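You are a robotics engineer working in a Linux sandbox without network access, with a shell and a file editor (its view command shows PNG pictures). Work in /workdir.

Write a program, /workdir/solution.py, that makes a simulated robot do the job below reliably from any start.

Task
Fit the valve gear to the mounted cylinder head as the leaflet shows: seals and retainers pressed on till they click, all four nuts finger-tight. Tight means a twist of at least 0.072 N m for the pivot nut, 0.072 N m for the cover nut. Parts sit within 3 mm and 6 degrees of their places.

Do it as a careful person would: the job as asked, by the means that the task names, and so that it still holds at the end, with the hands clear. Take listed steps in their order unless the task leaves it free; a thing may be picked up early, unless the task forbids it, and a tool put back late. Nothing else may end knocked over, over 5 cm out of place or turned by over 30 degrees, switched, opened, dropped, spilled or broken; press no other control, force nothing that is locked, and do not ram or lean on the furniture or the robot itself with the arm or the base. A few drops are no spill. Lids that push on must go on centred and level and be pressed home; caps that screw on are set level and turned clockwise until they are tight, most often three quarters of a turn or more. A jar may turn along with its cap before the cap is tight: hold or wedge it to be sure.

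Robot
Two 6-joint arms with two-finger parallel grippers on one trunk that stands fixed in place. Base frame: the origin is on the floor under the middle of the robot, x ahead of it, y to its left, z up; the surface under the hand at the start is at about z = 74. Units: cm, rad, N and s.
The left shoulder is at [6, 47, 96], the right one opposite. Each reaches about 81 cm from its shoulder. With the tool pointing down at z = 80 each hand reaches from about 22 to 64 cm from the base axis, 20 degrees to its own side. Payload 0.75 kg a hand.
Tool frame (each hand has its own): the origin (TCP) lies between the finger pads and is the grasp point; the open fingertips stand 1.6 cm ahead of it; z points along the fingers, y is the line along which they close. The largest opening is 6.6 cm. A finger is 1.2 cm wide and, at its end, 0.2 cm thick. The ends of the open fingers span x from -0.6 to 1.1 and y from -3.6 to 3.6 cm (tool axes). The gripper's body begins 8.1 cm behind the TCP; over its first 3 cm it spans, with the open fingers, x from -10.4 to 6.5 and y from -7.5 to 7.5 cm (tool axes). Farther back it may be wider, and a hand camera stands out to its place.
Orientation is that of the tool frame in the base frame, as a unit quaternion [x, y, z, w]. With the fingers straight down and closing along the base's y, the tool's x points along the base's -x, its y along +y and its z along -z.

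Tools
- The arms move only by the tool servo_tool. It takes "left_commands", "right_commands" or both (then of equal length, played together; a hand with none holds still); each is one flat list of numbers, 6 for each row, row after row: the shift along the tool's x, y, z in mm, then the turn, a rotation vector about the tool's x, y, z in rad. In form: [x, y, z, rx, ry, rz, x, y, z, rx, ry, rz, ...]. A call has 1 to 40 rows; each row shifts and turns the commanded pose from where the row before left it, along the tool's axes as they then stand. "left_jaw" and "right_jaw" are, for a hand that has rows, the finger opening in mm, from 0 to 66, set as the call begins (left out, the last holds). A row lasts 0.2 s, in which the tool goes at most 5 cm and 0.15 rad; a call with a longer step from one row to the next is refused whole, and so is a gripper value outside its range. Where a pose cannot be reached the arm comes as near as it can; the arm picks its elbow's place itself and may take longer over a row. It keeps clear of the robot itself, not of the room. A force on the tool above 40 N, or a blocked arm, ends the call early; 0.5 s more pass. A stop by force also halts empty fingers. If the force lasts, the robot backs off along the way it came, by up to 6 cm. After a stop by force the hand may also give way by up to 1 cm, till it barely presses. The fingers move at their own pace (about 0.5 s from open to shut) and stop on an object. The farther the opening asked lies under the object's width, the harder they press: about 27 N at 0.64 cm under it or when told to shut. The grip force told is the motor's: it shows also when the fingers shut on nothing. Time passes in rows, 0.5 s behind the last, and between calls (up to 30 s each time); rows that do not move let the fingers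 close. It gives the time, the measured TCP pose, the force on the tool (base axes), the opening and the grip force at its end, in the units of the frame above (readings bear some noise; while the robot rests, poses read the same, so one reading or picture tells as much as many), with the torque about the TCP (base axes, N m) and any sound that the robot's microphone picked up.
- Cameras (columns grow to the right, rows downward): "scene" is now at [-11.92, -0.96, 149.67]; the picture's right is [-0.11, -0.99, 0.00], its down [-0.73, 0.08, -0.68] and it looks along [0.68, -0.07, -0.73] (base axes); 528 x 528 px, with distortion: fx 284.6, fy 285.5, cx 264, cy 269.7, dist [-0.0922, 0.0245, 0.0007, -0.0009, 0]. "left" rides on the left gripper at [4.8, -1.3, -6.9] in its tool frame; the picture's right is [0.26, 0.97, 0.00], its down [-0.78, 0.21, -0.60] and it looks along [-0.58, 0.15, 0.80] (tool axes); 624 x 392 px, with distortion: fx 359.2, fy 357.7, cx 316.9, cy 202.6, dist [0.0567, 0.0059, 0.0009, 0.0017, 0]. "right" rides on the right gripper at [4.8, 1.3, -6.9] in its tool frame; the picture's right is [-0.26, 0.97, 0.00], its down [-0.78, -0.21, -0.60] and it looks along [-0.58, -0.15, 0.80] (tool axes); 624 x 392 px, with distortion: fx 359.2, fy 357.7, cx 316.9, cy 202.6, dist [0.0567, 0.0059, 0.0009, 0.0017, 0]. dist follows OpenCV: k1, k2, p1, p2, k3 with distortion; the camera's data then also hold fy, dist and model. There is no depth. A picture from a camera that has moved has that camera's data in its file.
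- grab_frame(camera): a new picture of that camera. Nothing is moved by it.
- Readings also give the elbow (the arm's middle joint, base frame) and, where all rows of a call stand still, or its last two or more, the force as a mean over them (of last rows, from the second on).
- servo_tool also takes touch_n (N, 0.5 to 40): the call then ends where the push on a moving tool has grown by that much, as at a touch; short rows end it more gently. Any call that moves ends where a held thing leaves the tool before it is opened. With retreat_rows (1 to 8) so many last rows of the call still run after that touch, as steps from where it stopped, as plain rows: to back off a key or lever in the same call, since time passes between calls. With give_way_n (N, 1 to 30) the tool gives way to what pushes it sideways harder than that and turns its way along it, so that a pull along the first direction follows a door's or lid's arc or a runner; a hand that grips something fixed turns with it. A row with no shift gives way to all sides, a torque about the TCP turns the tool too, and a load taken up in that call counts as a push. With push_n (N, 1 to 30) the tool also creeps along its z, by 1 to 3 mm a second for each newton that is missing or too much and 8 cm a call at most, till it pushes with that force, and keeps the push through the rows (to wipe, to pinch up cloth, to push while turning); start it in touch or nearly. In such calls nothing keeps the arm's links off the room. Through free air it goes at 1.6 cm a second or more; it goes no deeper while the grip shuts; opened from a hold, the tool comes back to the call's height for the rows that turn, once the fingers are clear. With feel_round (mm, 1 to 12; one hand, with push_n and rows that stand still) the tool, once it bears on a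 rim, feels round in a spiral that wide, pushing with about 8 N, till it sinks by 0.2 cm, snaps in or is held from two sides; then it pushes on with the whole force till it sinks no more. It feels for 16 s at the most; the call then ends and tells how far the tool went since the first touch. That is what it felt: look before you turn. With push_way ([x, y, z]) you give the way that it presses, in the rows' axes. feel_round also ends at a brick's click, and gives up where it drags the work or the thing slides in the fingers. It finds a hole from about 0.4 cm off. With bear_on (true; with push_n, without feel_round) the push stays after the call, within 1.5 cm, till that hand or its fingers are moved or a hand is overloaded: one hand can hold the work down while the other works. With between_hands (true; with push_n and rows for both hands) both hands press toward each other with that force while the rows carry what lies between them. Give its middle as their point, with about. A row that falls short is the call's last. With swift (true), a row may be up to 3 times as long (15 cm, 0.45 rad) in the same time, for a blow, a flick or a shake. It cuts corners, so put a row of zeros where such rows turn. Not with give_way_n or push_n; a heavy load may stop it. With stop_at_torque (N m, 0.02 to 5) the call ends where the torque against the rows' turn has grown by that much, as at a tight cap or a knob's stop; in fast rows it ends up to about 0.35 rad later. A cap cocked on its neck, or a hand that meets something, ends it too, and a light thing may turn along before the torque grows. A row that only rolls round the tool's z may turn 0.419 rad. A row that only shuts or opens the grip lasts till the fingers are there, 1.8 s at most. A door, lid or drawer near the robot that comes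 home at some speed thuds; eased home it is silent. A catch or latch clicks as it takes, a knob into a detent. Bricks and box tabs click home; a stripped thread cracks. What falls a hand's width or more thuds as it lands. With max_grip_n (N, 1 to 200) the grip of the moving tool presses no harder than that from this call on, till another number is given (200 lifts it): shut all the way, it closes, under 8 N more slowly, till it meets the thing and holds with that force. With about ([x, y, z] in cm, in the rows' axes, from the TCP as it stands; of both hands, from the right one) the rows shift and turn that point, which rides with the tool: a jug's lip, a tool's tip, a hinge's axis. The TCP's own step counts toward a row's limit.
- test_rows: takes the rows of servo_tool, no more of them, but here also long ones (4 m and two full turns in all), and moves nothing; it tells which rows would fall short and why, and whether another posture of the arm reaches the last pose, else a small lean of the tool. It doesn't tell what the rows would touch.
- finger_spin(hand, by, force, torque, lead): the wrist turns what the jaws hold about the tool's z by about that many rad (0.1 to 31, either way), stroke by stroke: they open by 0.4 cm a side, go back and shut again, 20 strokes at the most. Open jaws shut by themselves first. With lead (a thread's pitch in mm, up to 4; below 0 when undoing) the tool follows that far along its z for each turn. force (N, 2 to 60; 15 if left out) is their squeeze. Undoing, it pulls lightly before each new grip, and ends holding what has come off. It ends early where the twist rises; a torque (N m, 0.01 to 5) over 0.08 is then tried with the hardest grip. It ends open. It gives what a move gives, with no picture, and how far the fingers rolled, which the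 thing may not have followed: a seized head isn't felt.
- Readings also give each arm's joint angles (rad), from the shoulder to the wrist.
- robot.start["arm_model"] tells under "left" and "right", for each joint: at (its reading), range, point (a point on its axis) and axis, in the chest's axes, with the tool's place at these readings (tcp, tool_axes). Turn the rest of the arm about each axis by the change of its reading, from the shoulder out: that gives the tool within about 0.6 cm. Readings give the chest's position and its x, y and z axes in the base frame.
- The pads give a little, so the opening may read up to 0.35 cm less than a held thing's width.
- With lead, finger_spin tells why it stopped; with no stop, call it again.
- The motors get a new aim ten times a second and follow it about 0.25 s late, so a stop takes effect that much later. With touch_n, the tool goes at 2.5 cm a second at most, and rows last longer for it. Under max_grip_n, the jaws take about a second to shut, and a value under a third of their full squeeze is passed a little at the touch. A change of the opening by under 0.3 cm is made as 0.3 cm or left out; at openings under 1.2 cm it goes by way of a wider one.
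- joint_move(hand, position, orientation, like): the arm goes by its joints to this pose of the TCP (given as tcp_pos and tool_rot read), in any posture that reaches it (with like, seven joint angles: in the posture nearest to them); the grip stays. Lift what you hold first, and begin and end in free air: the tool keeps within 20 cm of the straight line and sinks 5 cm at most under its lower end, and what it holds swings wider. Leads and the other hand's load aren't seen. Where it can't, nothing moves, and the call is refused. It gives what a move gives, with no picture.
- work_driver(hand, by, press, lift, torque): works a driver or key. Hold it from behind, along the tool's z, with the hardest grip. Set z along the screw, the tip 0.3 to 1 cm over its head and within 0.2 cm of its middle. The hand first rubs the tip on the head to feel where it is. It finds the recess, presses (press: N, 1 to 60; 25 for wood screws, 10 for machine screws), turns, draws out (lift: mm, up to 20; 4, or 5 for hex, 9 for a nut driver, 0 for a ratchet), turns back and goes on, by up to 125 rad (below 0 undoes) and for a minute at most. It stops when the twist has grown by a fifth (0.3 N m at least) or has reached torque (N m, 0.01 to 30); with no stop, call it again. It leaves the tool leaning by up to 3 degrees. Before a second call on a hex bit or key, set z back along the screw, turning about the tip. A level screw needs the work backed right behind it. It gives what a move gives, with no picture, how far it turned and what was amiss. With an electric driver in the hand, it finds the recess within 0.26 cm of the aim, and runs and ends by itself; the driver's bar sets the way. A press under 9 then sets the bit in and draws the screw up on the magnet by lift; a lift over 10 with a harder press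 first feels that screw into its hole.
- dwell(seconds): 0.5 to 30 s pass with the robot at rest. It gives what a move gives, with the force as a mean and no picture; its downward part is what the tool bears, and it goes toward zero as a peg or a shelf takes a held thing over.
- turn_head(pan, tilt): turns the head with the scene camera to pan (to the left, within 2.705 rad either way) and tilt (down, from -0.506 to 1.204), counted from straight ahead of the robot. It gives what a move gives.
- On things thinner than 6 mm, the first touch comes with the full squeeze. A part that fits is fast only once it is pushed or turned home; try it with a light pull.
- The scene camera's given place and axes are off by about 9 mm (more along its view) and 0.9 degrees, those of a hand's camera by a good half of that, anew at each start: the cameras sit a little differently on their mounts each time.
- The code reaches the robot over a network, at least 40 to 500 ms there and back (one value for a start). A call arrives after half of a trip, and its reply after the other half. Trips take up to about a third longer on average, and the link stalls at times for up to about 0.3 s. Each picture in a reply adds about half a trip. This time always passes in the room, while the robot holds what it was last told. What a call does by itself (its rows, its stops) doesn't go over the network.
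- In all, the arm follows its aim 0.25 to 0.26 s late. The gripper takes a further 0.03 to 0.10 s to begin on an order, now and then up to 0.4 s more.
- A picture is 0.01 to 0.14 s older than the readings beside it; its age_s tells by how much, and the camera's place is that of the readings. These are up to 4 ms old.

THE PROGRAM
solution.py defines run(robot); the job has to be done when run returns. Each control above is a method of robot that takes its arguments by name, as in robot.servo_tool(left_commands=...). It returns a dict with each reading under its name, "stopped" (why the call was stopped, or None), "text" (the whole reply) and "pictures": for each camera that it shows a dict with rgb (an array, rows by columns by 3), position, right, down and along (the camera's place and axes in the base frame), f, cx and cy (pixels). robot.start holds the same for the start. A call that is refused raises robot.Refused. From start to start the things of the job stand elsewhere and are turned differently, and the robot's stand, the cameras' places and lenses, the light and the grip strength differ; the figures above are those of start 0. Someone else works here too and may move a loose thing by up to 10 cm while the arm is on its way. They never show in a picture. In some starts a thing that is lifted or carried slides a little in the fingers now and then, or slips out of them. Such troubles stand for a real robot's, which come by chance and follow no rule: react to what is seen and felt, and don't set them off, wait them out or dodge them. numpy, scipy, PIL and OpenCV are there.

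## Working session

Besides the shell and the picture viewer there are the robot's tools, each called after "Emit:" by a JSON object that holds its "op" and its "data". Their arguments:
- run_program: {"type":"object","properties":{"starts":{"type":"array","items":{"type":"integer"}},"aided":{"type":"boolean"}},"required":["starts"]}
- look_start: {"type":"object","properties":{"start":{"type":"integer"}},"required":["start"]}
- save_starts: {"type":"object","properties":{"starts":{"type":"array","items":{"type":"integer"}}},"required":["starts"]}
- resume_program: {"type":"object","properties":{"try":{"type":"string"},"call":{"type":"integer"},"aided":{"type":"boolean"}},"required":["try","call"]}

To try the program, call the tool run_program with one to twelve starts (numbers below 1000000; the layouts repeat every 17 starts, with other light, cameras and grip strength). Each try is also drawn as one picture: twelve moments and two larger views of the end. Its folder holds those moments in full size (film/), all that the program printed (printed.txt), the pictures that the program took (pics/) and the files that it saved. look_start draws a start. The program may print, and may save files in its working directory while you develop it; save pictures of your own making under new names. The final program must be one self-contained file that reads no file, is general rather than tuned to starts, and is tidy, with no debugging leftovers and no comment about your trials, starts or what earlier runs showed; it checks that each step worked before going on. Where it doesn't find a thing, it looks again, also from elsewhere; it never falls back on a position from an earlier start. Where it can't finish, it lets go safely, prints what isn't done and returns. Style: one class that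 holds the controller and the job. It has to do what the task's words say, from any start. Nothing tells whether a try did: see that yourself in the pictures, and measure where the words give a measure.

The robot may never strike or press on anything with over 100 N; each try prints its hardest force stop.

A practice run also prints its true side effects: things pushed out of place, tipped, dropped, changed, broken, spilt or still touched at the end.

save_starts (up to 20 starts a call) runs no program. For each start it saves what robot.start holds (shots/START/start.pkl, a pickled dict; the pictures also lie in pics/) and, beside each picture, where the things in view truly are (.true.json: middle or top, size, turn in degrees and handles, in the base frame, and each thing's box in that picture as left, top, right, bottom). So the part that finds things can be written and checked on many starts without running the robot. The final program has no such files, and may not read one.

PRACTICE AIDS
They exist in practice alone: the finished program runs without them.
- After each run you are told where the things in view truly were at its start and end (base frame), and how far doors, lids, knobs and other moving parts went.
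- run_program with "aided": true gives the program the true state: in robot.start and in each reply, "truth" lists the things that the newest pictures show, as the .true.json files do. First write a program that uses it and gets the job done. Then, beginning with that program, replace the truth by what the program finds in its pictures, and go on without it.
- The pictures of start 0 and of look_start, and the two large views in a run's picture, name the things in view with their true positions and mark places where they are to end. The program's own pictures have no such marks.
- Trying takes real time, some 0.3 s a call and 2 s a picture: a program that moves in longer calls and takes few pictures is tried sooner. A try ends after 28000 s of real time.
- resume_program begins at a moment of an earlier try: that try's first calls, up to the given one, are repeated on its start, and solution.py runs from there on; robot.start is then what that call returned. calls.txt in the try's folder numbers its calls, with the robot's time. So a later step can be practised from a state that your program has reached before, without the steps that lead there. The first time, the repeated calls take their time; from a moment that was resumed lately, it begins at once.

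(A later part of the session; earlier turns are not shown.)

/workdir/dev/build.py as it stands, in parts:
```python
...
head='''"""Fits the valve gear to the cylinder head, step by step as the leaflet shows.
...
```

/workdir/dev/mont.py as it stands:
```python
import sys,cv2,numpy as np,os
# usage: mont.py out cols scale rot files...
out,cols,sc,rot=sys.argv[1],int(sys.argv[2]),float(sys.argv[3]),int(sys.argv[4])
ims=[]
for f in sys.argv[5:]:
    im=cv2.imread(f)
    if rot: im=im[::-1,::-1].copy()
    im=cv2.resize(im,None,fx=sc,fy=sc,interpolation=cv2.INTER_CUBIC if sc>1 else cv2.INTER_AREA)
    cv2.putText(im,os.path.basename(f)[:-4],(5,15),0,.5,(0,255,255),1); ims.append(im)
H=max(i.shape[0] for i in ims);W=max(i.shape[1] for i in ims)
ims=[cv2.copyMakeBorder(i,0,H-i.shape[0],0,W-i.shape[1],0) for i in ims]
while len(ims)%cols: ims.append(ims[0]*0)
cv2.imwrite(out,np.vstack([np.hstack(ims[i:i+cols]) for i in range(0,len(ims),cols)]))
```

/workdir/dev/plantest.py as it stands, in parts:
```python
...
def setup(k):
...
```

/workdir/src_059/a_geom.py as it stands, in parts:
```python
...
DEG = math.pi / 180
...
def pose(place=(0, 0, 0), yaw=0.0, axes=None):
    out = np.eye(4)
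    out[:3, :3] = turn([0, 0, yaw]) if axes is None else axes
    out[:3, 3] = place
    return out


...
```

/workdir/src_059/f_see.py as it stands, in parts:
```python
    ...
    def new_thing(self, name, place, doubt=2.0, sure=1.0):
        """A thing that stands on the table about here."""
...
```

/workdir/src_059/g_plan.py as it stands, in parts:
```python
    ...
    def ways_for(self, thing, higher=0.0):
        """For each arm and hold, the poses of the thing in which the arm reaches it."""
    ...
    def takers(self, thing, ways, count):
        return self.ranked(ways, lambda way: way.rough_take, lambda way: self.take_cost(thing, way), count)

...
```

```bash
cd /workdir; cat src/i_find.py | sed -n 150,363p
```

```text
        reach = (0.4 + 0.5 * form.radius) * view.f / norm(point - view.pose[:3, 3])
        spread = np.maximum(self.new_thing(name, stance, 1.0).spread, [0, 0, 0.25, 0.015, 0.015, 0])
        best = Record(name=name, sure=0.0)
        for start in sweep(view, form, places, reach, others, keep=2 + len(places) // 6):
            middle = on_plane(view, project(view, apply(start, form.centre)), TABLE + height)
            guess = pose(middle - height * UP, yaw_of(start @ inv(stance))) @ stance
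            found = fit(view, form, guess, spread, others, reach=5, tries=12)
            found.rest = pose([*apply(found.pose, form.centre)[:2], TABLE], yaw_of(found.pose @ inv(stance))) @ stance
            best = max(best, self.judge(view, name, found, free), key=lambda f: f.sure)
        return best

    def detect_all(self, view, names):
        """The things of these kinds that a view shows on the bench."""
        self.read_colours(view)
        hull = cv2.convexHull(np.argwhere(~swell(~(view.tints["bench"] & view.open), 4))[:, ::-1].astype(np.int32))
        if hull is None:
            return []
        free = view.open & (cv2.fillConvexPoly(np.zeros(view.open.shape, np.uint8), hull, 1) > 0)
        others, finds, unknown = [(self.head.form, self.head.pose)], [], self.unknown_in(view) if self.dropped else None
        for group in (BIG, SMALL):
            trials = [(name, stance, free & unknown if lean_of(stance) > 1 else free) for name in group if name in names
                      for stance in stances_of(name, self.forms[name], name in self.dropped and name in self.wanted())]
            rivals = [self.detect(view, name, stance, point, pixels, others) for name, stance, pixels in trials
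                      for point in self.proposals(view, name, pixels)]
            for found in sorted(rivals, key=lambda f: -f.sure - 0.1 * (f.name in ("plate", "rocker"))):
                if found.sure > 0.55 and (found.mask & free).sum() > 0.6 * found.mask.sum():
                    free = free & ~swell(found.mask, 2)
                    others.append((self.forms[found.name], found.pose))
                    finds.append(found)
        return finds

    def unknown_in(self, view):
        """The pixels that show neither a finger nor any known thing."""
        fingers = shape(fingers_form(round(view.opening, 1), True).solids[:-4], 3.0)
        masks = [mask_of(view, thing.form, thing.pose, 0.8 if thing.base or thing.name == "leaflet" else 0.15)
                 for thing in self.things if thing.sure > SURE]
        return view.open & ~np.any([*masks, mask_of(view, fingers, self.tool(view.arm, view.q), 0.2)], 0)

    def cup_shows(self, view, place):
        """How well a rocker's brass cap and the steel collar under it show where this pose puts them."""
        form, agree = self.forms["rocker"], []
        for solids, brass in (((1, 4), True), ((5,), False)):
            points = apply(place, cloud_of(shape([form.solids[k] for k in solids]), 0.12))
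            u, v = np.round(project(view, points[sees(view, points, [(form, place)])])).astype(int).T
            agree += list(view.tints["brass"][v, u] == brass)
        return np.mean([0.5, *agree])

    def weigh_stances(self, view, thing):
        """The best fit of a part in each way that it can lie, with the weight that a view gives to it."""
        self.read_colours(view)
        name, others, middle = thing.name, self.blockers(view, thing), middle_of(thing) * [1, 1, 0] + TABLE * UP
        free = self.unknown_in(view)
        points = [middle] + [point for point in self.proposals(view, name, free) if norm(point - middle) < 2.0][:1]
        finds = [max((self.detect(view, name, stance, point, free, others) for point in points), key=lambda f: f.sure)
                 for stance in stances_of(name, thing.form, True)]
        region = swell(np.any([found.mask for found in finds if found.sure] + [~free & free], 0), 2) & free
        for found in finds:
            found.weight = found.sure
            if found.sure:
                found.weight *= explained(view, outline(view, thing.form, found.pose, others), region)
                found.weight *= 0.4 + self.cup_shows(view, found.pose) if name == "rocker" else 1
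        return finds

    def likeliest_stance(self, thing, views):
        """The toppled or upright part that these views show best."""
        rounds = [self.weigh_stances(view, thing) for view in views]
        best, sure = (0.0, thing), max([found.sure for finds in rounds for found in finds], default=thing.sure)
        for finds in zip(*rounds):
            middles = [apply(found.rest, thing.form.centre) for found in finds if found.sure] or [0.0]
            weight = sum(f.weight for f in finds) / (1 + 2 * max(norm(middles[0] - middles[-1]) - 0.5, 0) ** 2)
            best = max(best, (weight, max(finds, key=lambda f: f.sure)), key=lambda row: row[0])
        return self.new_thing(thing.name, best[1].rest, 0.5, sure)

    def trace_rod(self, rod, views):
        """Of the flat, raised or leaning rods that look alike in the first view, the one that all views show best."""
        middle, along, half = middle_of(rod), rod.pose[:3, 2], rod.form.centre[2]
        ray = views[0].pose[:3, 3] - middle
        pivot, places = unit(np.cross(along, ray)), []
        for shift in np.arange(-4, 4.1, 1.0):
            places += [shifted(rod.pose, shift * along + ray * height / ray[2]) for height in (0, 0.9, 3.4)]
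            for side, angle in itertools.product((1, -1), np.arange(4, 50, 4) * DEG):
                axes = turn(pivot * (side * angle + (side < 0) * math.pi)) @ rod.pose[:3, :3]
                places.append(pose(middle + (shift - side * half) * along, axes=axes))
        for view in views:
            self.read_colours(view)

        def worth(place, view, spread, tries):
            found = fit(view, rod.form, place, spread, self.blockers(view, Record(form=rod.form, pose=place)), 6, tries=tries)
            inner = mask_of(view, rod.form, found.pose, -0.04) & view.open
            tinted = view.tints["steel"][inner].sum() / (0.3 * inner.sum() + 1)
            found.sure = found.score / usual_score("rod", place) * min(tinted, 1)
            found.worth = (found.sure - 0.6) * found.length * norm(place[:3, 3] - view.pose[:3, 3])
            return found

        spread = np.array([0.2, 0.2, 0.15, 0.025, 0.025, 0.025])
        rows = [[worth(place, view, spread, 4) for view in views] for place in places]
        place, fits = max(zip(places, rows), key=lambda row: sum(f.worth for f in row[1]) * (0.9 + 0.1 * (row[0][2, 2] < 0.02)))
        info = np.diag(spread ** -2) + sum(f.info for f in fits)
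        place = nudged(place, np.linalg.solve(info, sum(f.info @ step_between(place, f.measured) for f in fits)))
        place = shifted(place, max(TABLE - apply(place, rod.form.corners)[:, 2].min(), 0) * UP)
        found = self.new_thing("rod", place, 0.5, sorted(f.sure for f in fits)[-min(2, len(fits))])
        found.spread[2:] = 0.1, 0.03, 0.03, 0.1
        return found

    def examine(self, thing, first):
        """Looks from two more sides at what may be a toppled part, and notes it as it lies."""
        if any(name == thing.name and norm(point - middle_of(thing)) < 2.0 for name, point in self.barren):
            return
        views = []
        for arm, tool in self.side_views(thing)[:2]:
            self.travel(arm, tool, 6.6)
            views.append(self.look(arm))
            self.sight(views[-1], self.head, 0.55)
        found = self.trace_rod(thing, [first, *views]) if thing.name == "rod" else self.likeliest_stance(thing, views)
        self.note("   examined", thing.name, middle_of(thing), middle_of(found), found.sure, lean_of(found.pose) / DEG, self.true_near(thing.name, thing.pose))
        if found.sure > SURE - 0.08:
            found.sure = max(found.sure, SURE + 0.03)
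            self.admit(found)
        else:
            self.barren.append((thing.name, middle_of(thing)))

    def strays(self):
        """The things that lie on the bench by themselves."""
        return [thing for thing in self.things if thing.name in LOOKS and not thing.seat and not thing.base]

    def loose(self, name):
        return [thing for thing in self.things if thing.name == name and not thing.seat and thing.sure > SURE]

    def needed(self):
        return collections.Counter(spot.name for spot in self.seats if not spot.part)

    def wanted(self):
        """How many parts of each kind are still to be found."""
        held = collections.Counter(arm.holds.thing.name for arm in self.arms if arm.holds)
        return self.needed() - held - collections.Counter({name: len(self.loose(name)) for name in self.needed()})

    def clash(self, first, second):
        """Whether two things cannot both be where they are believed to be."""
        apart = norm((middle_of(first) - middle_of(second))[:2])
        if first.name == second.name and (first.name in BIG or apart < 1.1):
            return True
        return ({first.name, second.name} != {"gasket", "sticks"}
                and gap_to(first.form, apply(inv(first.pose) @ second.pose, self.clouds[second.name])) < -0.05)

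    def admit(self, new):
        """Adds a thing to the list, unless a surer one is in its way."""
        rivals = [thing for thing in self.strays() if self.clash(new, thing)]
        if all(new.sure > rival.sure for rival in rivals):
            for rival in rivals:
                self.forget(rival)
            is_stand = new.name == "rack" and new.sure > SURE
            self.things.append(self.new_thing("stand", new.pose, 0.7) if is_stand else new)

    def scan(self, view):
        """Brings the list of things on the bench up to date with a view; returns the finds that need a closer look."""
        self.sight(view, self.head, 0.55)
        names, rods, doubtful = [*self.needed(), "sticks"], self.wanted()["rod"], []
        if rods and not any(thing.name == "stand" for thing in self.things):
            names, self.forms["rack"] = names + ["rack"], stand_form((2, -2)[:rods])
        finds = [self.new_thing(found.name, found.rest, 0.7, found.sure) for found in self.detect_all(view, names)]
        self.note("   finds", [(t.name, round(float(t.sure), 2), round(lean_of(t.pose) / DEG)) for t in finds])
        for thing in self.strays():
            points = apply(thing.pose, thing.form.corners)
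            near = norm(points[0] - view.pose[:3, 3]) < 38
            plain = near and sees(view, points, self.blockers(view, thing), 0.3).all()
            found = any(new.name == thing.name and norm(middle_of(new) - middle_of(thing)) < 1.2 for new in finds)
            if plain and not found and not has_toppled(thing):
                thing.sure *= 0.7
                if thing.sure < 0.5:
                    self.forget(thing)
        for new in finds:
            if new.name not in self.dropped or new.name not in TOPPLED:
                self.admit(new)
            elif not any(self.clash(new, thing) for thing in self.loose(new.name)):
                doubtful += [new] * bool(new.sure > SURE - 0.07 or new.name == "rod")
        self.find_rods(view)
        return doubtful

    def find_rods(self, view):
        """Notes the rods that a view shows in the stand."""
        for hole in self.free_holes():
            place = hole.base.pose @ hole.place
            found = fit(view, self.forms["rod"], place, [0.2, 0.2, 0.2, 0.02, 0.02, 0.001], [(self.forms["stand"], hole.base.pose)])
            if self.wanted()["rod"] and found.score > 0.55 + 0.1 * min(self.shunned["rod"], 2) and found.length > 16:
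                self.leave_on(hole, hole.place)

    def survey(self):
        spots = self.table[..., 0].size
        self.explore(np.ones(spots), lambda interest: not self.wanted() and interest.sum() < 0.2 * spots, 22)

    def look_for_lost(self):
        """Looks round the place where something was lost, till all parts are accounted for."""
        if self.lost_at is not None:
            interest = np.exp(-np.sum((self.table - self.lost_at)[..., :2] ** 2, -1).ravel() / 150) + 0.02
            self.lost_at = None
            self.explore(interest, lambda _: not self.wanted(), 6)

    def seek(self, name):
        """Makes sure that a loose part of this kind is known, if need be by looking all over the bench."""
        self.look_for_lost()
        self.explore(np.ones(self.table[..., 0].size), lambda _: self.loose(name), 14)
        if not self.loose(name):
            self.dropped.add(name)
            raise Trouble(f"the {name} is nowhere to be seen")

    def get_ready(self):
        for arm in self.arms:
            self.sync(arm, arm.q)
        for arm in self.arms:
            self.park(arm)
        self.find_head()
        for arm in self.arms:
            self.learn_arm(arm)
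        self.list_lookouts()
```

```bash
cd /workdir; cat /tmp/o1.txt; P=runs/059_start178/pics; python3 dev/mont.py /tmp/m.png 4 0.75 0 $P/345_right.png $P/358_right.png $P/367_right.png $P/379_right.png $P/388_right.png $P/395_right.png $P/403_right.png $P/409_right.png $P/425_right.png $P/441_right.png $P/453_right.png $P/461_right.png; timeout 200 python3 -u /tmp/s2.py 1 | tail -32
```

```text
head [0. 0.] 0
stand [-9.5 22. ] 0
sticks [  3.1 -20.5] 0
spring [-2.3  2.2] 0
rod [-9.5 24. ] 0
rocker [11.1 -1.1] 68
spring [-2.3 -2.2] 0
rod [-9.5 20. ] 0
rocker [-7.  -9.7] 151
plate [0.4 0. ] 0
gasket [  3.8 -17.6] 0
cover [ 8.9 33. ] -156
seal [-2.3  2.2] 0
seal [-2.3 -2.2] 0
retainer [-2.3  2.2] 0
retainer [-2.3 -2.2] 0
pivot nut [ 3.1 14.5] -144
pivot nut [-18.4  28.8] -122
cover nut [-13.4 -16.5] 160
cover nut [-21.9 -29.2] 135
leaflet [26.8 -8.1] 6
cost inf 0.20438432693481445
  shove option 1.5 112 2.551619446355098 7.093274879847016
  shove option 1.5 90 2.804909780348272 6.217475723039729
66.5776252746582
left [0.   2.15 0.  ] True 15.0 False
cost inf 0.5227737426757812
  shove option 3.0 90 0.09558020059689704 5.893779829287411
  shove option 4.5 68 0.41000706597614683 3.019482031792619
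14.916086673736572
('left', array([1.59, 3.83, 0.  ]), True, 15.0, np.False_)
```

View /tmp/m.png

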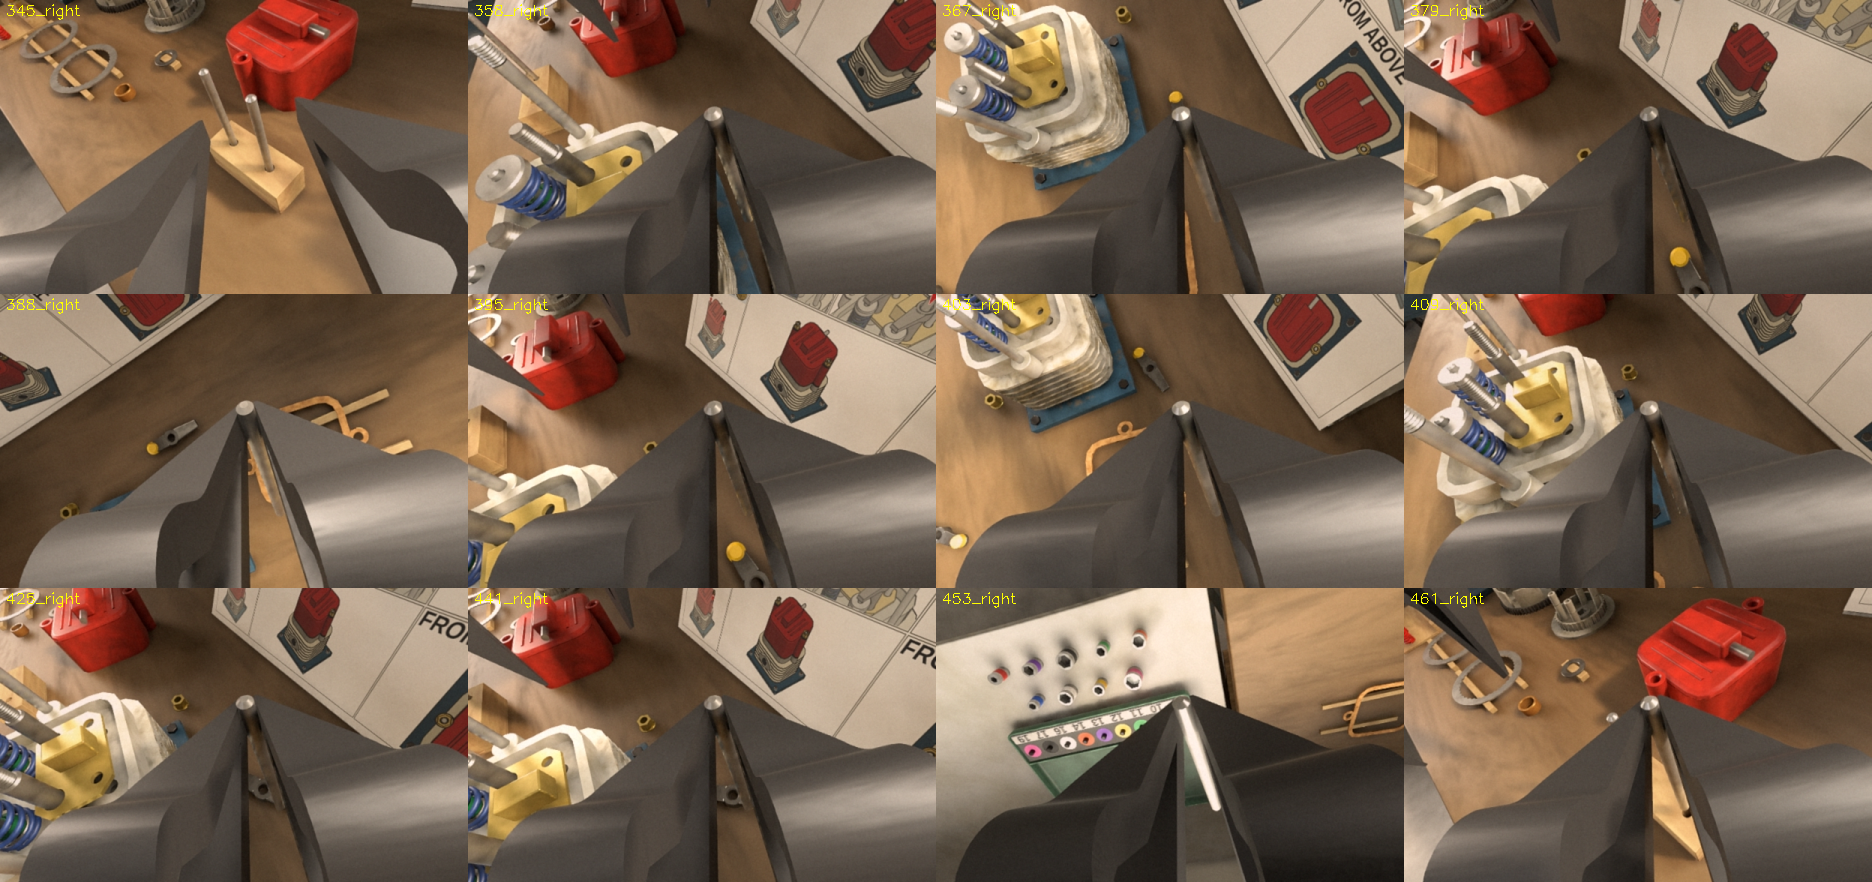

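```bash
cd /workdir; for s in 171 178; do echo == $s; awk '{if (NR>1 && $2-p>12) print $1, $2-p, $4; p=$2}' runs/059_start$s/calls.txt | awk '$1>300 && $1<640' | tr '\n' ';'; echo; done; ls runs/059_start171/pics | sed 's/\..*//' | sort -u | awk -F_ '$1>320 && $1<520' | tr '\n' ' '; P=runs/059_start178/pics; python3 dev/mont.py /tmp/m.png 4 0.75 0 $P/418_left.png $P/434_right.png $P/450_left.png $P/470_left.png $P/479_left.png $P/490_left.png $P/505_left.png $P/512_left.png $P/523_right.png $P/532_left.png $P/541_left.png $P/568_right.png
```

```text
== 171
304 30.1 grab_frame;333 31.8 servo_tool;399 17.2 dwell;403 17.2 dwell;406 17.6 dwell;409 17.3 dwell;412 17 dwell;415 16.9 dwell;418 16.7 dwell;421 16.9 dwell;425 16 dwell;428 18.2 dwell;431 17 dwell;434 18 dwell;437 17.7 dwell;440 18 dwell;443 18.1 dwell;446 18 dwell;449 17.4 dwell;454 18.8 dwell;459 17.5 dwell;462 18.3 dwell;
== 178
325 12.7 servo_tool;328 35 servo_tool;343 20.8 servo_tool;357 19 servo_tool;371 34.5 servo_tool;386 38.9 servo_tool;425 36.4 servo_tool;476 34.5 servo_tool;515 33.4 servo_tool;
322_right 323_left 332_left 334_left 336_left 338_left 340_left 343_left 344_left 347_left 350_right 351_left 355_right 356_left 361_right 362_left 374_left 376_left 379_left 387_left 390_right 391_left 395_right 396_left 401_right 402_left 414_left 416_left 418_left 430_left 432_left 436_left 441_left 443_left 448_left 451_left 454_left 458_left 461_left 464_left 468_left 472_left 475_left 479_left 482_left 485_left 489_left 492_left 495_left 499_left 502_left 504_left 507_left 510_left 513_left 
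```

View /tmp/m.png

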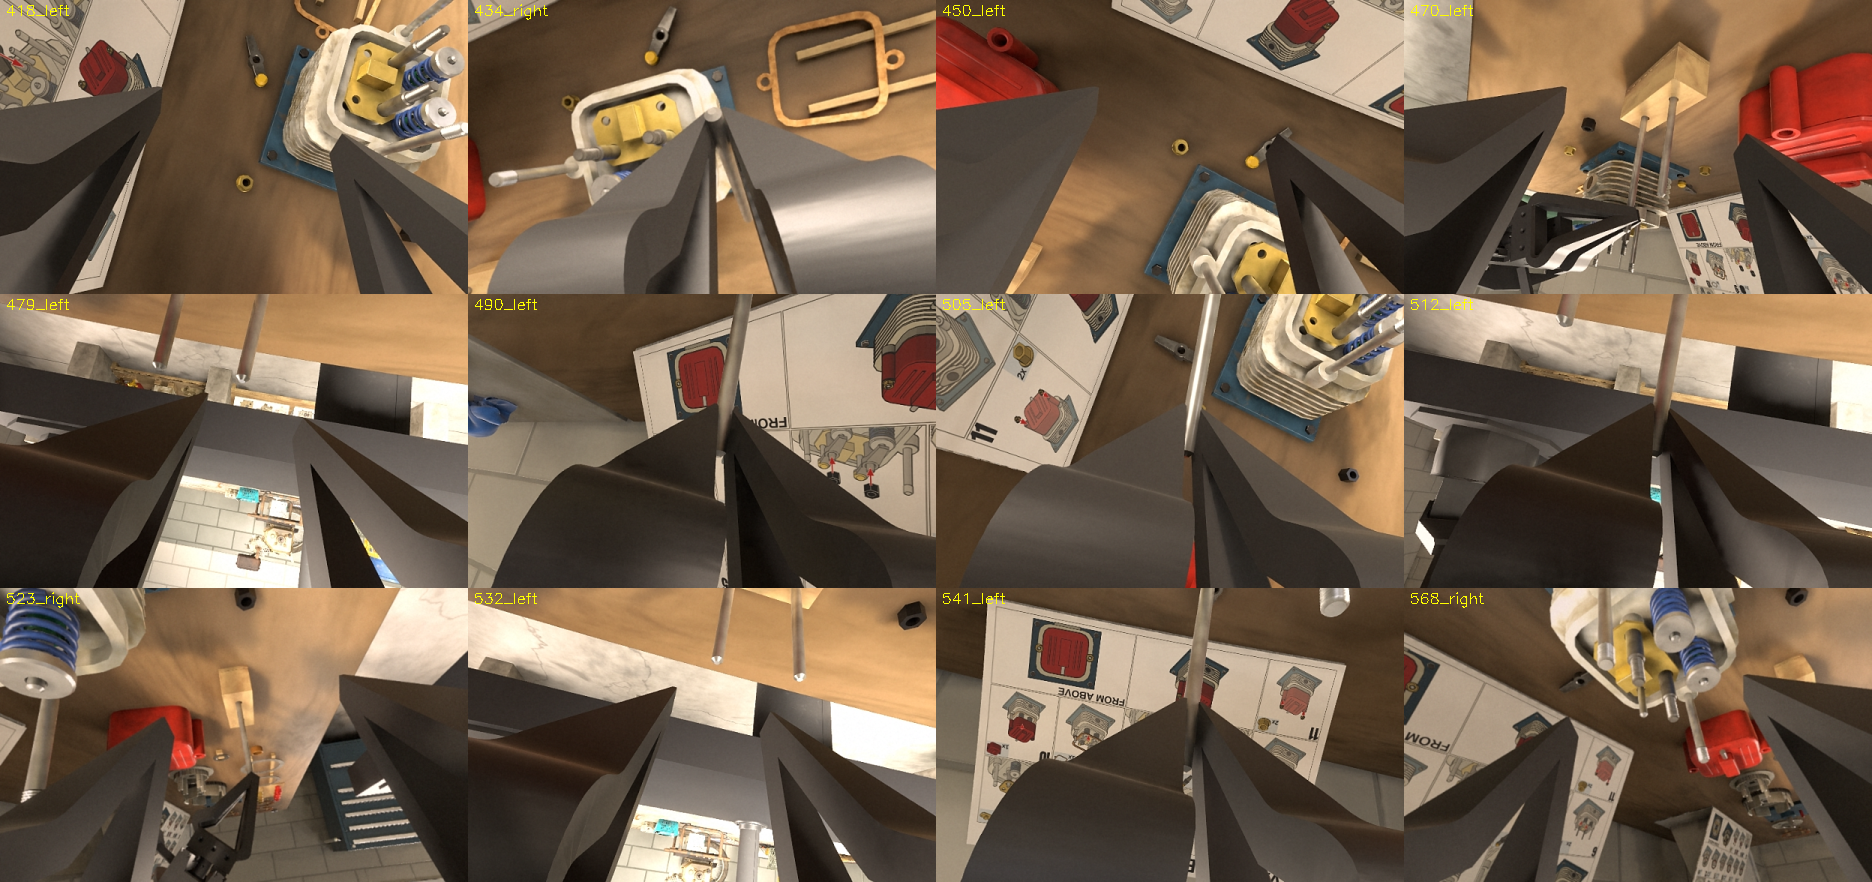

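```bash
cd /workdir; grep -n "def grips_of" -A32 src/c_parts.py; cat > /tmp/s3.py <<'EOF'
import os; os.environ['OMP_NUM_THREADS']='1'; os.environ['OPENBLAS_NUM_THREADS']='1'
__name__='x'
exec(open('/workdir/dev/plantest.py').read())
k=int(sys.argv[1]); J=setup(k); spot=J.seats[10]
r=max([t for t in J.things if t.name=='rocker'],key=lambda t:t.pose[0,3])
for s in J.seats[:10]:
    c=[t for t in J.things if t.name==s.name and t.seat is None and t is not r]
    t=c[0] if c else J.new_thing(s.name,J.head.pose@s.place)
    if not c: J.things.append(t)
    t.pose=J.head.pose@s.place; t.seat=s; s.part=t; s.done=True; t.base=J.head; t.offset=s.place
t0=time.time()
for y in range(16,-13,-2):
    out='%4d '%y
    for x in (8.5,10.5,12.5,14.5):
        for yaw in range(0,180,30):
            r.pose=J.head.pose@pose([x,y,0],yaw*DEG)
            rows=J.takers(r,J.ways_for(r),1)
            out+=(str(min(int(rows[0][0]),9)) if rows else '.')
        out+='  '
    print(out,flush=True)
print(time.time()-t0)
EOF
timeout 280 python3 -u /tmp/s3.py 1 > /tmp/o1.txt 2>&1 & timeout 280 python3 -u /tmp/s3.py 8 > /tmp/o8.txt 2>&1; wait; paste /tmp/o1.txt /tmp/o8.txt
```

```text
154:def grips_of(name):
155-    """Where a part is taken: (x, y, height of the fingertips, heading of the hand, width, cost)."""
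156-    both = (0, math.pi)
157-    if name == "plate":
158-        along = [(1.6, 0.7, 0, 0.0), (1.6, 0.7, math.pi, 0.0), (2.55, 0.9, 0, 0.3), (2.85, 1.2, 0, 1.0), (3.05, 1.35, 0, 2.5)]
159-        across = [(0.0, 0.7, 0.0), (0.55, 1.15, 1.0)]
160-        return ([(x, 0, z, way, 1.34, cost) for x, z, way, cost in along]
161-                + [(1.6, y * side, z, side * math.pi / 2, 2.33, cost) for y, z, cost in across for side in (1, -1)])
162-    if name == "rocker":
163-        return [(0, 0, 0.22, way + swerve, 1.7, 3 * abs(swerve)) for way in both for swerve in (0, -15 * DEG, 15 * DEG)]
164-    if name == "gasket":
165-        corners = [(side * 3.0 + 1.6 * math.cos(a), -3.1 + 1.6 * math.sin(a), a + math.pi / 2)
166-                   for side, angles in ((1, (-15, -45, -75)), (-1, (-105, -135, -165))) for a in np.array(angles) * DEG]
167-        sides = [(x, -4.76, 0.0) for x in (-2.3, 2.3)] + [(-4.66, y, math.pi / 2) for y in (-2.3, 0, 2.3)]
168-        return [(x, y, -0.1, heading + way, 0.67, cost) for spots, cost in ((sides, 0.0), (corners, 0.4))
169-                for x, y, heading in spots for way in both]
170-    if name == "cover":
171-        return [(x, 0, 6.1, way, 2.2, 0.3 * abs(x)) for x in (-1.8, 0, 1.8) for way in both]
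172-    height, width = {"seal": (0.25, 1.3), "spring": (1.9, 2.3), "retainer": (0.28, 2.4), "rod": (9.0, 0.6),
173-                     "pivot nut": (0.35, 1.4), "cover nut": (0.42, 1.3)}[name]
174-    return [(0, 0, height, 30 * DEG, width, 0.0)]
175-
176-
177-def pinches_of(name):
178-    """Where a toppled part can be pinched: (point, the line along which the fingers close, width)."""
179-    if name == "rocker":
180-        return [([0, 0, 0.45], level(math.pi / 2), 1.7), ([0, 0, 0.45], UP, 0.9)]
181-    if name == "plate":
182-        return [([1.11, 0, 0.1], level(0), 4.3)]
183-    height, width = {"seal": (0.45, 1.3), "spring": (1.5, 2.3), "retainer": (0.68, 2.4), "pivot nut": (0.6, 1.6),
184-                     "cover nut": (0.45, 1.65)}[name]
185-    return [([0, 0, height], level(angle * DEG), width) for angle in range(0, 180, 20)]
186-
  16 000000  000000  000000  000000  	  16 001000  00.000  00.100  01.100  
  14 000000  000000  000000  001000  	  14 002000  01.000  01.100  01.100  
  12 000000  000000  000000  012310  	  12 ...12.  11.101  02.100  0..200  
  10 000000  000000  000000  011.21  	  10 ......  ....21  1..100  2...00  
   8 11023.  000000  010000  002311  	   8 ...23.  ...203  ...201  ....01  
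   6 .22...  1.0011  110010  122410  	   6 ......  ...11.  ...51.  ....1.  
   4 ......  ..112.  122011  12..10  	   4 ......  ...33.  ......  ....4.  
   2 ......  ..22..  2..122  1..211  	   2 ......  ......  ......  ......  
   0 ......  ..33..  ...2..  ...222  	   0 ......  ......  ......  ......  
  -2 ......  ......  ......  ...322  	  -2 ......  ......  ......  ......  
  -4 ......  ......  ......  ....22  	  -4 ......  ......  ......  ......  
  -6 ......  ......  ......  ....33  	  -6 ......  ..2...  ..2...  ......  
  -8 ......  ......  ......  ......  	  -8 ..33..  .202..  .11...  .22...  
 -10 ......  ......  1.....  ....1.  	 -10 .101..  .101..  .10...  .01...  
 -12 ......  23...2  1....2  1...11  	 -12 ......  1012..  2002..  100...  
102.617436170578	40.098358392715454
```

```bash
cd /workdir; sed -n 1,150p src/i_find.py | grep -n "def explore" -A42; grep -n "def lose" -A14 src/*.py; grep -n "def look(" -A40 src/f_see.py;  grep -n "def sight(" -A16 src/f_see.py; P=runs/059_start171/pics; python3 dev/mont.py /tmp/m.png 4 0.75 0 $P/322_right.png $P/323_left.png $P/332_left.png $P/334_left.png $P/336_left.png $P/338_left.png $P/340_left.png $P/343_left.png $P/344_left.png $P/347_left.png $P/350_right.png $P/374_left.png
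```

```text
79:    def explore(self, interest, enough, looks):
80-        """Looks, so many times at most, where there is most of interest left to see, till that is enough."""
81-        for _ in range(looks):
82-            if enough(interest):
83-                break
84-            self.lookouts.sort(key=lambda out: -out.shows @ interest * 0.4 ** out.used * (1 - 0.35 * out.arm.parked))
85-            lookout = next((out for out in self.lookouts if self.room(out.arm, out.tool, 6.6) >= 1.5), None)
86-            if lookout is None:
87-                break
88-            lookout.used += 1
89-            self.travel(lookout.arm, lookout.tool, None if lookout.arm.holds else 6.6)
90-            view = self.look(lookout.arm)
91-            for thing in self.scan(view):
92-                if self.wanted()[thing.name]:
93-                    self.examine(thing, view)
94-            interest = interest * (1 - 0.85 * self.coverage(view))
95-            self.note("explored", lookout.arm.name, interest.sum(), dict(self.wanted()))
96-
97-    def read_colours(self, view):
98-        """Adds to a view its tints, and the pixels in which the bench, or what lies on it, can be seen."""
99-        view.open = view.valid & ~np.any([mask_of(view, form, view.pose @ place, 0.08) for form, place in view.held], 0)
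100-        for thing in self.things:
101-            if thing.name in ("head", "leaflet", "stand") or thing.base:
102-                view.open &= ~mask_of(view, thing.form, thing.pose, 0.3)
103-        spots = np.round(project(view, self.table[3:-2].reshape(-1, 3))).astype(int)
104-        spots = spots[np.all((spots >= 0) & (spots < view.size), 1)]
105-        spots = spots[view.open[spots[:, 1], spots[:, 0]]]
106-        samples = view.smooth[spots[:, 1], spots[:, 0]]
107-        for room in (2.5, 1.0):
108-            green, blue, _ = hues_of(samples, view.arm.bench)
109-            wooden = (np.abs(green) < 0.06 * room) & (np.abs(blue) < 0.15 * room)
110-            if wooden.sum() >= 15:
111-                view.arm.bench = np.median(samples[wooden], 0)
112-        view.tints = tints_of(view, view.arm.bench)
113-
114-    def proposals(self, view, name, free):
115-        """The places on the bench round which there is enough of a thing's tint."""
116-        form, (tint, share, _) = self.forms[name], LOOKS[name]
117-        gap = 0.08 + form.radius / 14
118-        grid = np.stack(np.meshgrid(np.arange(-27, 19, gap), np.arange(-44, 44, gap), form.centre[2]), -1)
119-        grid = apply(self.head.pose, grid[:, :, 0])
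120-        pixels = project(view, grid).astype(np.float32)
121-        density = cv2.remap((view.tints[tint] & free).astype(np.float32), pixels[..., 0], pixels[..., 1], cv2.INTER_LINEAR)
src/f_see.py:132:    def lose(self, thing, dropped):
src/f_see.py-133-        """Notes that a thing has to be found anew, and whether it may have toppled."""
src/f_see.py-134-        self.forget(thing)
src/f_see.py-135-        self.lost_at, self.barren = middle_of(thing), []
src/f_see.py-136-        if dropped:
src/f_see.py-137-            self.dropped.add(thing.name)
src/f_see.py-138-
src/f_see.py-139-    def sight_noise(self, view, thing):
src/f_see.py-140-        """What the arm's play and a picture's blur add to a sighting, as a covariance."""
src/f_see.py-141-        eye, point = view.pose[:3, 3], thing.pose[:3, 3]
src/f_see.py-142-        rates = carried_to(point, self.tool(view.arm, view.q)[:3, 3]) * np.repeat([0.035, 0.1 * DEG], 3)
src/f_see.py-143-        ray, pixel = point - eye, norm(point - eye) / (view.f * thing.form.radius)
src/f_see.py-144-        depth = np.r_[ray * 0.5 * pixel, 0, 0, 0]
src/f_see.py-145-        return rates @ rates.T + np.outer(depth, depth) + np.diag(np.repeat([0, pixel], 3) ** 2)
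src/f_see.py-146-
4:    def look(self, arm):
5-        """A hand's view; it also tells how a held thing lies in the fingers."""
6-        view = view_of(self.robot.grab_frame(camera=arm.name)["pictures"][arm.name])
7-        view.arm, view.q, view.opening = arm, arm.q.copy(), arm.opening
8-        view.held = [(fingers_form(round(arm.opening, 2)), inv(arm.mount))]
9-        view.pose, arm.view = self.tool(arm) @ arm.mount, view
10-        if arm.holds:
11-            view.shows_load = self.in_hand(view)
12-            view.held.append((arm.holds.thing.form, inv(arm.mount) @ arm.holds.place))
13-        return view
14-
15-    def in_hand(self, view):
16-        """Finds how the held thing lies between the fingers; tells whether the picture shows it."""
17-        held, tool = view.arm.holds, self.tool(view.arm, view.q)
18-        found = self.find_held(view, tool, held)
19-        if found.score > 0.35:
20-            held.place, held.seen = inv(tool) @ found.pose, True
21-        return found.score > 0.35
22-
23-    def find_held(self, view, tool, held, play=0.0):
24-        """The best fit of a thing between a tool's fingers; play is the covariance of that tool's place in the view."""
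25-        thing, scale, best = held.thing, min(held.thing.form.radius, 2), None
26-        thing.pose = tool @ held.place
27-        carry = carried_to(thing.pose[:3, 3], apply(tool, [0, 0, 1.4]))
28-        usual = (0.1, 1.5) if not (thing.name == "rod" and thing.base) else (0.03, 1.0) if held.seen else (0.1, 0.3)
29-        for shift, swing in (usual, (0.4, 6.0), (0.5, 15.0)):
30-            spread = np.r_[shift, 0.03, shift, np.array([0.5, swing, 0.5]) * DEG * scale]
31-            found = self.search(view, thing, carry @ spread_along(tool, spread) @ carry.T + play)
32-            if best is None or found.score > best.score + 0.08:
33-                best = found
34-            if best.score > (0.6 if swing < 2 else 0.5) and best.surprise < 3:
35-                break
36-        if thing.name == "gasket":
37-            return self.rolled(view, tool, thing, best.pose, play)
38-        return self.swung(view, tool, thing, best, play) if thing.name == "rod" else best
39-
40-    def rolled(self, view, tool, gasket, place, play):
41-        """The gasket may also roll about the bar by which it is held: the fit that explains most edges."""
42-        tip, normal, others = apply(tool, [0, 0, 1.5]), place[:3, 2], self.blockers(view, gasket)
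43-        bar = unit(np.cross(tool[:3, 1], normal))
44-        axes, carry = np.c_[bar, np.cross(normal, bar), normal], carried_to(place[:3, 3], tip)
182:    def sight(self, view, thing, least):
183-        """Looks for a thing where it is believed to be; a sighting corrects it and the arm's errors."""
184-        view.pose = self.tool(view.arm, view.q) @ view.arm.mount
185-        if thing.name == "stand":
186-            thing.form = stand_form([rod.offset[1, 3] for rod in self.things if rod.base is thing])
187-        cover = self.doubt_of(view, thing)
188-        found = self.search(view, thing, cover)
189-        if found.score < 0.85 * usual_score(thing.name, thing.pose) and found.length >= 8:
190-            wider = self.search(view, thing, cover + np.diag(np.repeat([0.1, 0], 3)))
191-            found = wider if wider.score > found.score + 0.1 else found
192-        if found.score < least or found.length < 8 or found.surprise > 5:
193-            return None
194-        self.record(view, thing, found)
195-        return found
196-
197-    def pose_in(self, view, thing):
198-        """The pose of the head or the stand as this very view shows it."""
```

View /tmp/m.png

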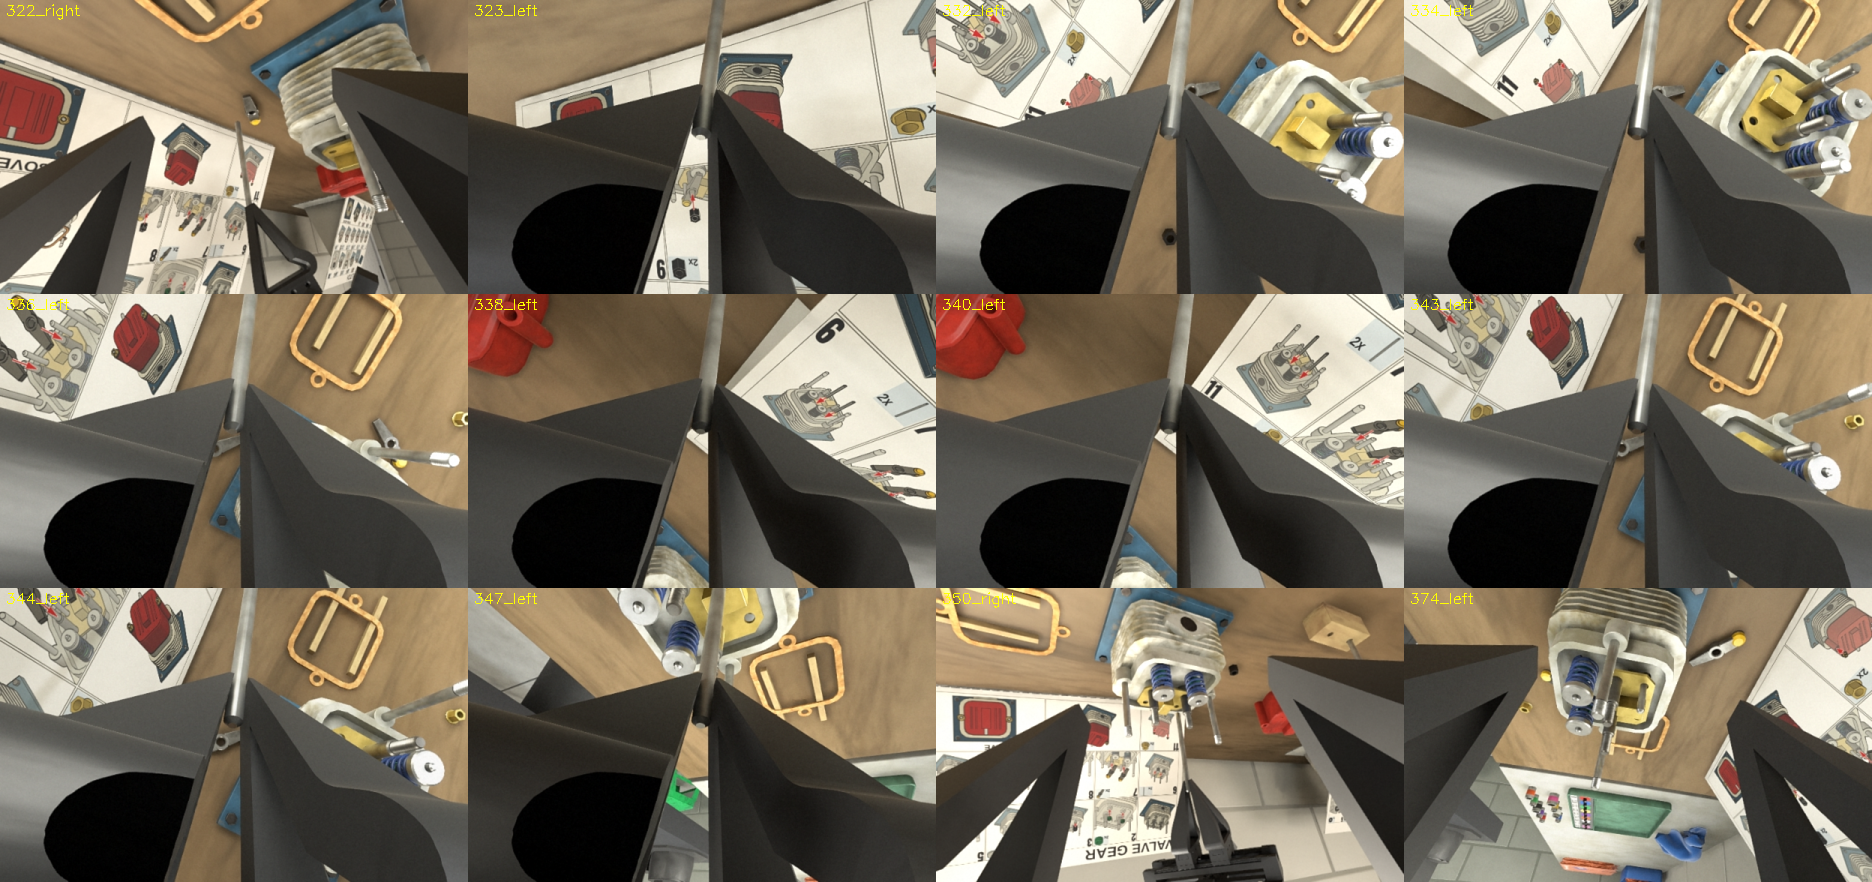

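```bash
cd /workdir; sed -n 45,78p src/i_find.py; grep -n "self.table =" -B1 -A2 src/*.py; grep -n "def forget" -A8 src/f_see.py; cat dev/ed.py; grep -n "^SMALL\|^BIG\|^AWKWARD\|^SEEN\|^SURE" src/*.py; grep -n '"rocker":' -A4 src/c_parts.py | head -30; grep -n '"leaflet"' src/c_parts.py
```

```text
            if goal is not None:
                self.travel(arm, goal, opening)
                views.append(self.look(arm))
            if len(views) >= 4 and self.find_mount(arm, views):
                break
        else:
            raise Trouble(f"the {arm.name} camera does not show the fingers")
        for least in (0.6, 0.5):
            views = [view for view in views if not self.sight(view, self.head, least)]
        if not any(s.arm is arm for s in self.sightings):
            raise Trouble(f"the {arm.name} camera does not show the head")

    def coverage(self, view):
        """How well a view shows each spot of the table."""
        spots = self.table.reshape(-1, 3)
        tall = [(thing.form, thing.pose) for thing in self.things if thing.name in ("head", "cover", "stand", "leaflet")]
        clear = cv2.erode(sees(view, spots, margin=0.1).reshape(self.table.shape[:2]).astype(np.uint8), np.ones((3, 3)))
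        seen = clear.ravel() > 0
        seen[seen] = sees(Record(**{**vars(view), "held": []}), spots[seen], tall)
        return seen * np.clip((42 - np.linalg.norm(spots - view.pose[:3, 3], axis=1)) / 12, 0, 1)

    def list_lookouts(self):
        """Lays a grid over the table and lists the poses from which the hands can overlook it."""
        self.table = apply(self.head.pose, [[(x, y, 0.5) for y in range(-40, 41, 2)] for x in range(-26, 19, 2)])
        self.lookouts = []
        for arm in self.arms:
            view = Record(**{**vars(arm.view), "held": [(fingers_form(6.6), inv(arm.mount))]})
            for point, swerve, (tilt, over) in itertools.product(self.table[2::4, 2::4].reshape(-1, 3), (-0.8, 0, 0.8),
                                                                 ((35, 1), (50, 1), (0, 0))):
                tool = self.aim_at(arm, point, 29, bearing(point - arm.links.shoulder) + swerve, tilt * DEG, over)
                if self.strain(arm, tool) < 2 and tool[0, 3] > 20 and self.clearance(tool, 6.6, limit=3.0) >= 3.0:
                    view.pose = tool @ arm.mount
                    self.lookouts.append(Record(arm=arm, tool=tool, shows=self.coverage(view), used=0))

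src/i_find.py-67-        """Lays a grid over the table and lists the poses from which the hands can overlook it."""
src/i_find.py:68:        self.table = apply(self.head.pose, [[(x, y, 0.5) for y in range(-40, 41, 2)] for x in range(-26, 19, 2)])
src/i_find.py-69-        self.lookouts = []
src/i_find.py-70-        for arm in self.arms:
125:    def forget(self, thing):
126-        """Strikes a thing, and what rests on it, from the list."""
127-        if thing:
128-            self.things = [other for other in self.things if other is not thing and other.base is not thing]
129-            if thing.seat:
130-                thing.seat.part = None
131-
132-    def lose(self, thing, dropped):
133-        """Notes that a thing has to be found anew, and whether it may have toppled."""
def sub(f,a,b):
    s=open('/workdir/src/'+f).read(); assert s.count(a)==1,(f,s.count(a),a); open('/workdir/src/'+f,'w').write(s.replace(a,b))
def between(f,a,b,new):
    """replace from the start of a up to (not including) b"""
    s=open('/workdir/src/'+f).read(); assert s.count(a)==1,(f,s.count(a),a); i=s.index(a); j=s.index(b,i+1) if b else len(s); open('/workdir/src/'+f,'w').write(s[:i]+new+s[j:])
src/c_parts.py:232:AWKWARD = 7.5  # a part that costs more to take is first pushed to a better place
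src/c_parts.py:249:SURE, SEEN = 0.72, 0.67  # what a find needs on the bench, and on its seat
src/c_parts.py:250:BIG = ("cover", "gasket", "sticks", "rack")
src/c_parts.py:251:SMALL = [name for name in LOOKS if name not in BIG]
84:        "rocker": shape([post(0.85, 0, 0.89, bore=0.52), post(0.715, 0.28, 0.745, 2.4),
85-                         slab((-0.5, 0.67, 0.25, 0.86), (-3.21, 0.4, 0.26, 0.735), "hs"),
86-                         slab((0.5, 0.66, 0.25, 0.86), (2.4, 0.6, 0.38, 0.78), "s"),
87-                         post(0.715, 0.745, 1.0, 2.4, top=0.46, edges="hs"), post(0.7, 0, 0.28, 2.4, bore=0.42, edges="ls")], 0.1),
88-        "pivot nut": shape([prism(circle(0.81, sides=6), 0, 1.2, [circle(0.405)])], 0.1),
--
132:           "rocker": (90, -90, 180), "pivot nut": (90,), "cover nut": (180, 105)}
133-TWO_ENDED = ("seal", "spring", "rod", "pivot nut")
134-
135-
136-def stances_of(name, form, toppled):
--
162:    if name == "rocker":
163-        return [(0, 0, 0.22, way + swerve, 1.7, 3 * abs(swerve)) for way in both for swerve in (0, -15 * DEG, 15 * DEG)]
164-    if name == "gasket":
165-        corners = [(side * 3.0 + 1.6 * math.cos(a), -3.1 + 1.6 * math.sin(a), a + math.pi / 2)
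166-                   for side, angles in ((1, (-15, -45, -75)), (-1, (-105, -135, -165))) for a in np.array(angles) * DEG]
--
179:    if name == "rocker":
180-        return [([0, 0, 0.45], level(math.pi / 2), 1.7), ([0, 0, 0.45], UP, 0.9)]
181-    if name == "plate":
182-        return [([1.11, 0, 0.1], level(0), 4.3)]
183-    height, width = {"seal": (0.45, 1.3), "spring": (1.5, 2.3), "retainer": (0.68, 2.4), "pivot nut": (0.6, 1.6),
--
246:         "rack": ("wood", 0.25, 0.78), "plate": ("brass", 0.5, 0.87), "rocker": ("steel", 0.35, 0.69),
247-         "spring": ("blue", 0.4, 0.77), "retainer": ("steel", 0.7, 0.73), "cover nut": ("brass", 0.3, 0.77),
248-         "pivot nut": ("black", 0.18, 0.86), "seal": ("green", 0.3, 0.79), "rod": ("steel", 0.4, 0.8)}
249-SURE, SEEN = 0.72, 0.67  # what a find needs on the bench, and on its seat
250-BIG = ("cover", "gasket", "sticks", "rack")
--
100:        "leaflet": shape([prism(rounded(-9.65, -9.4, 21), 0, 26.5, top=rounded(5.0, 5.25, 21))], 1.0),
128:          **dict.fromkeys(("plate", "rocker", "cover", "rack", "head", "leaflet"), 360 * DEG)}
```

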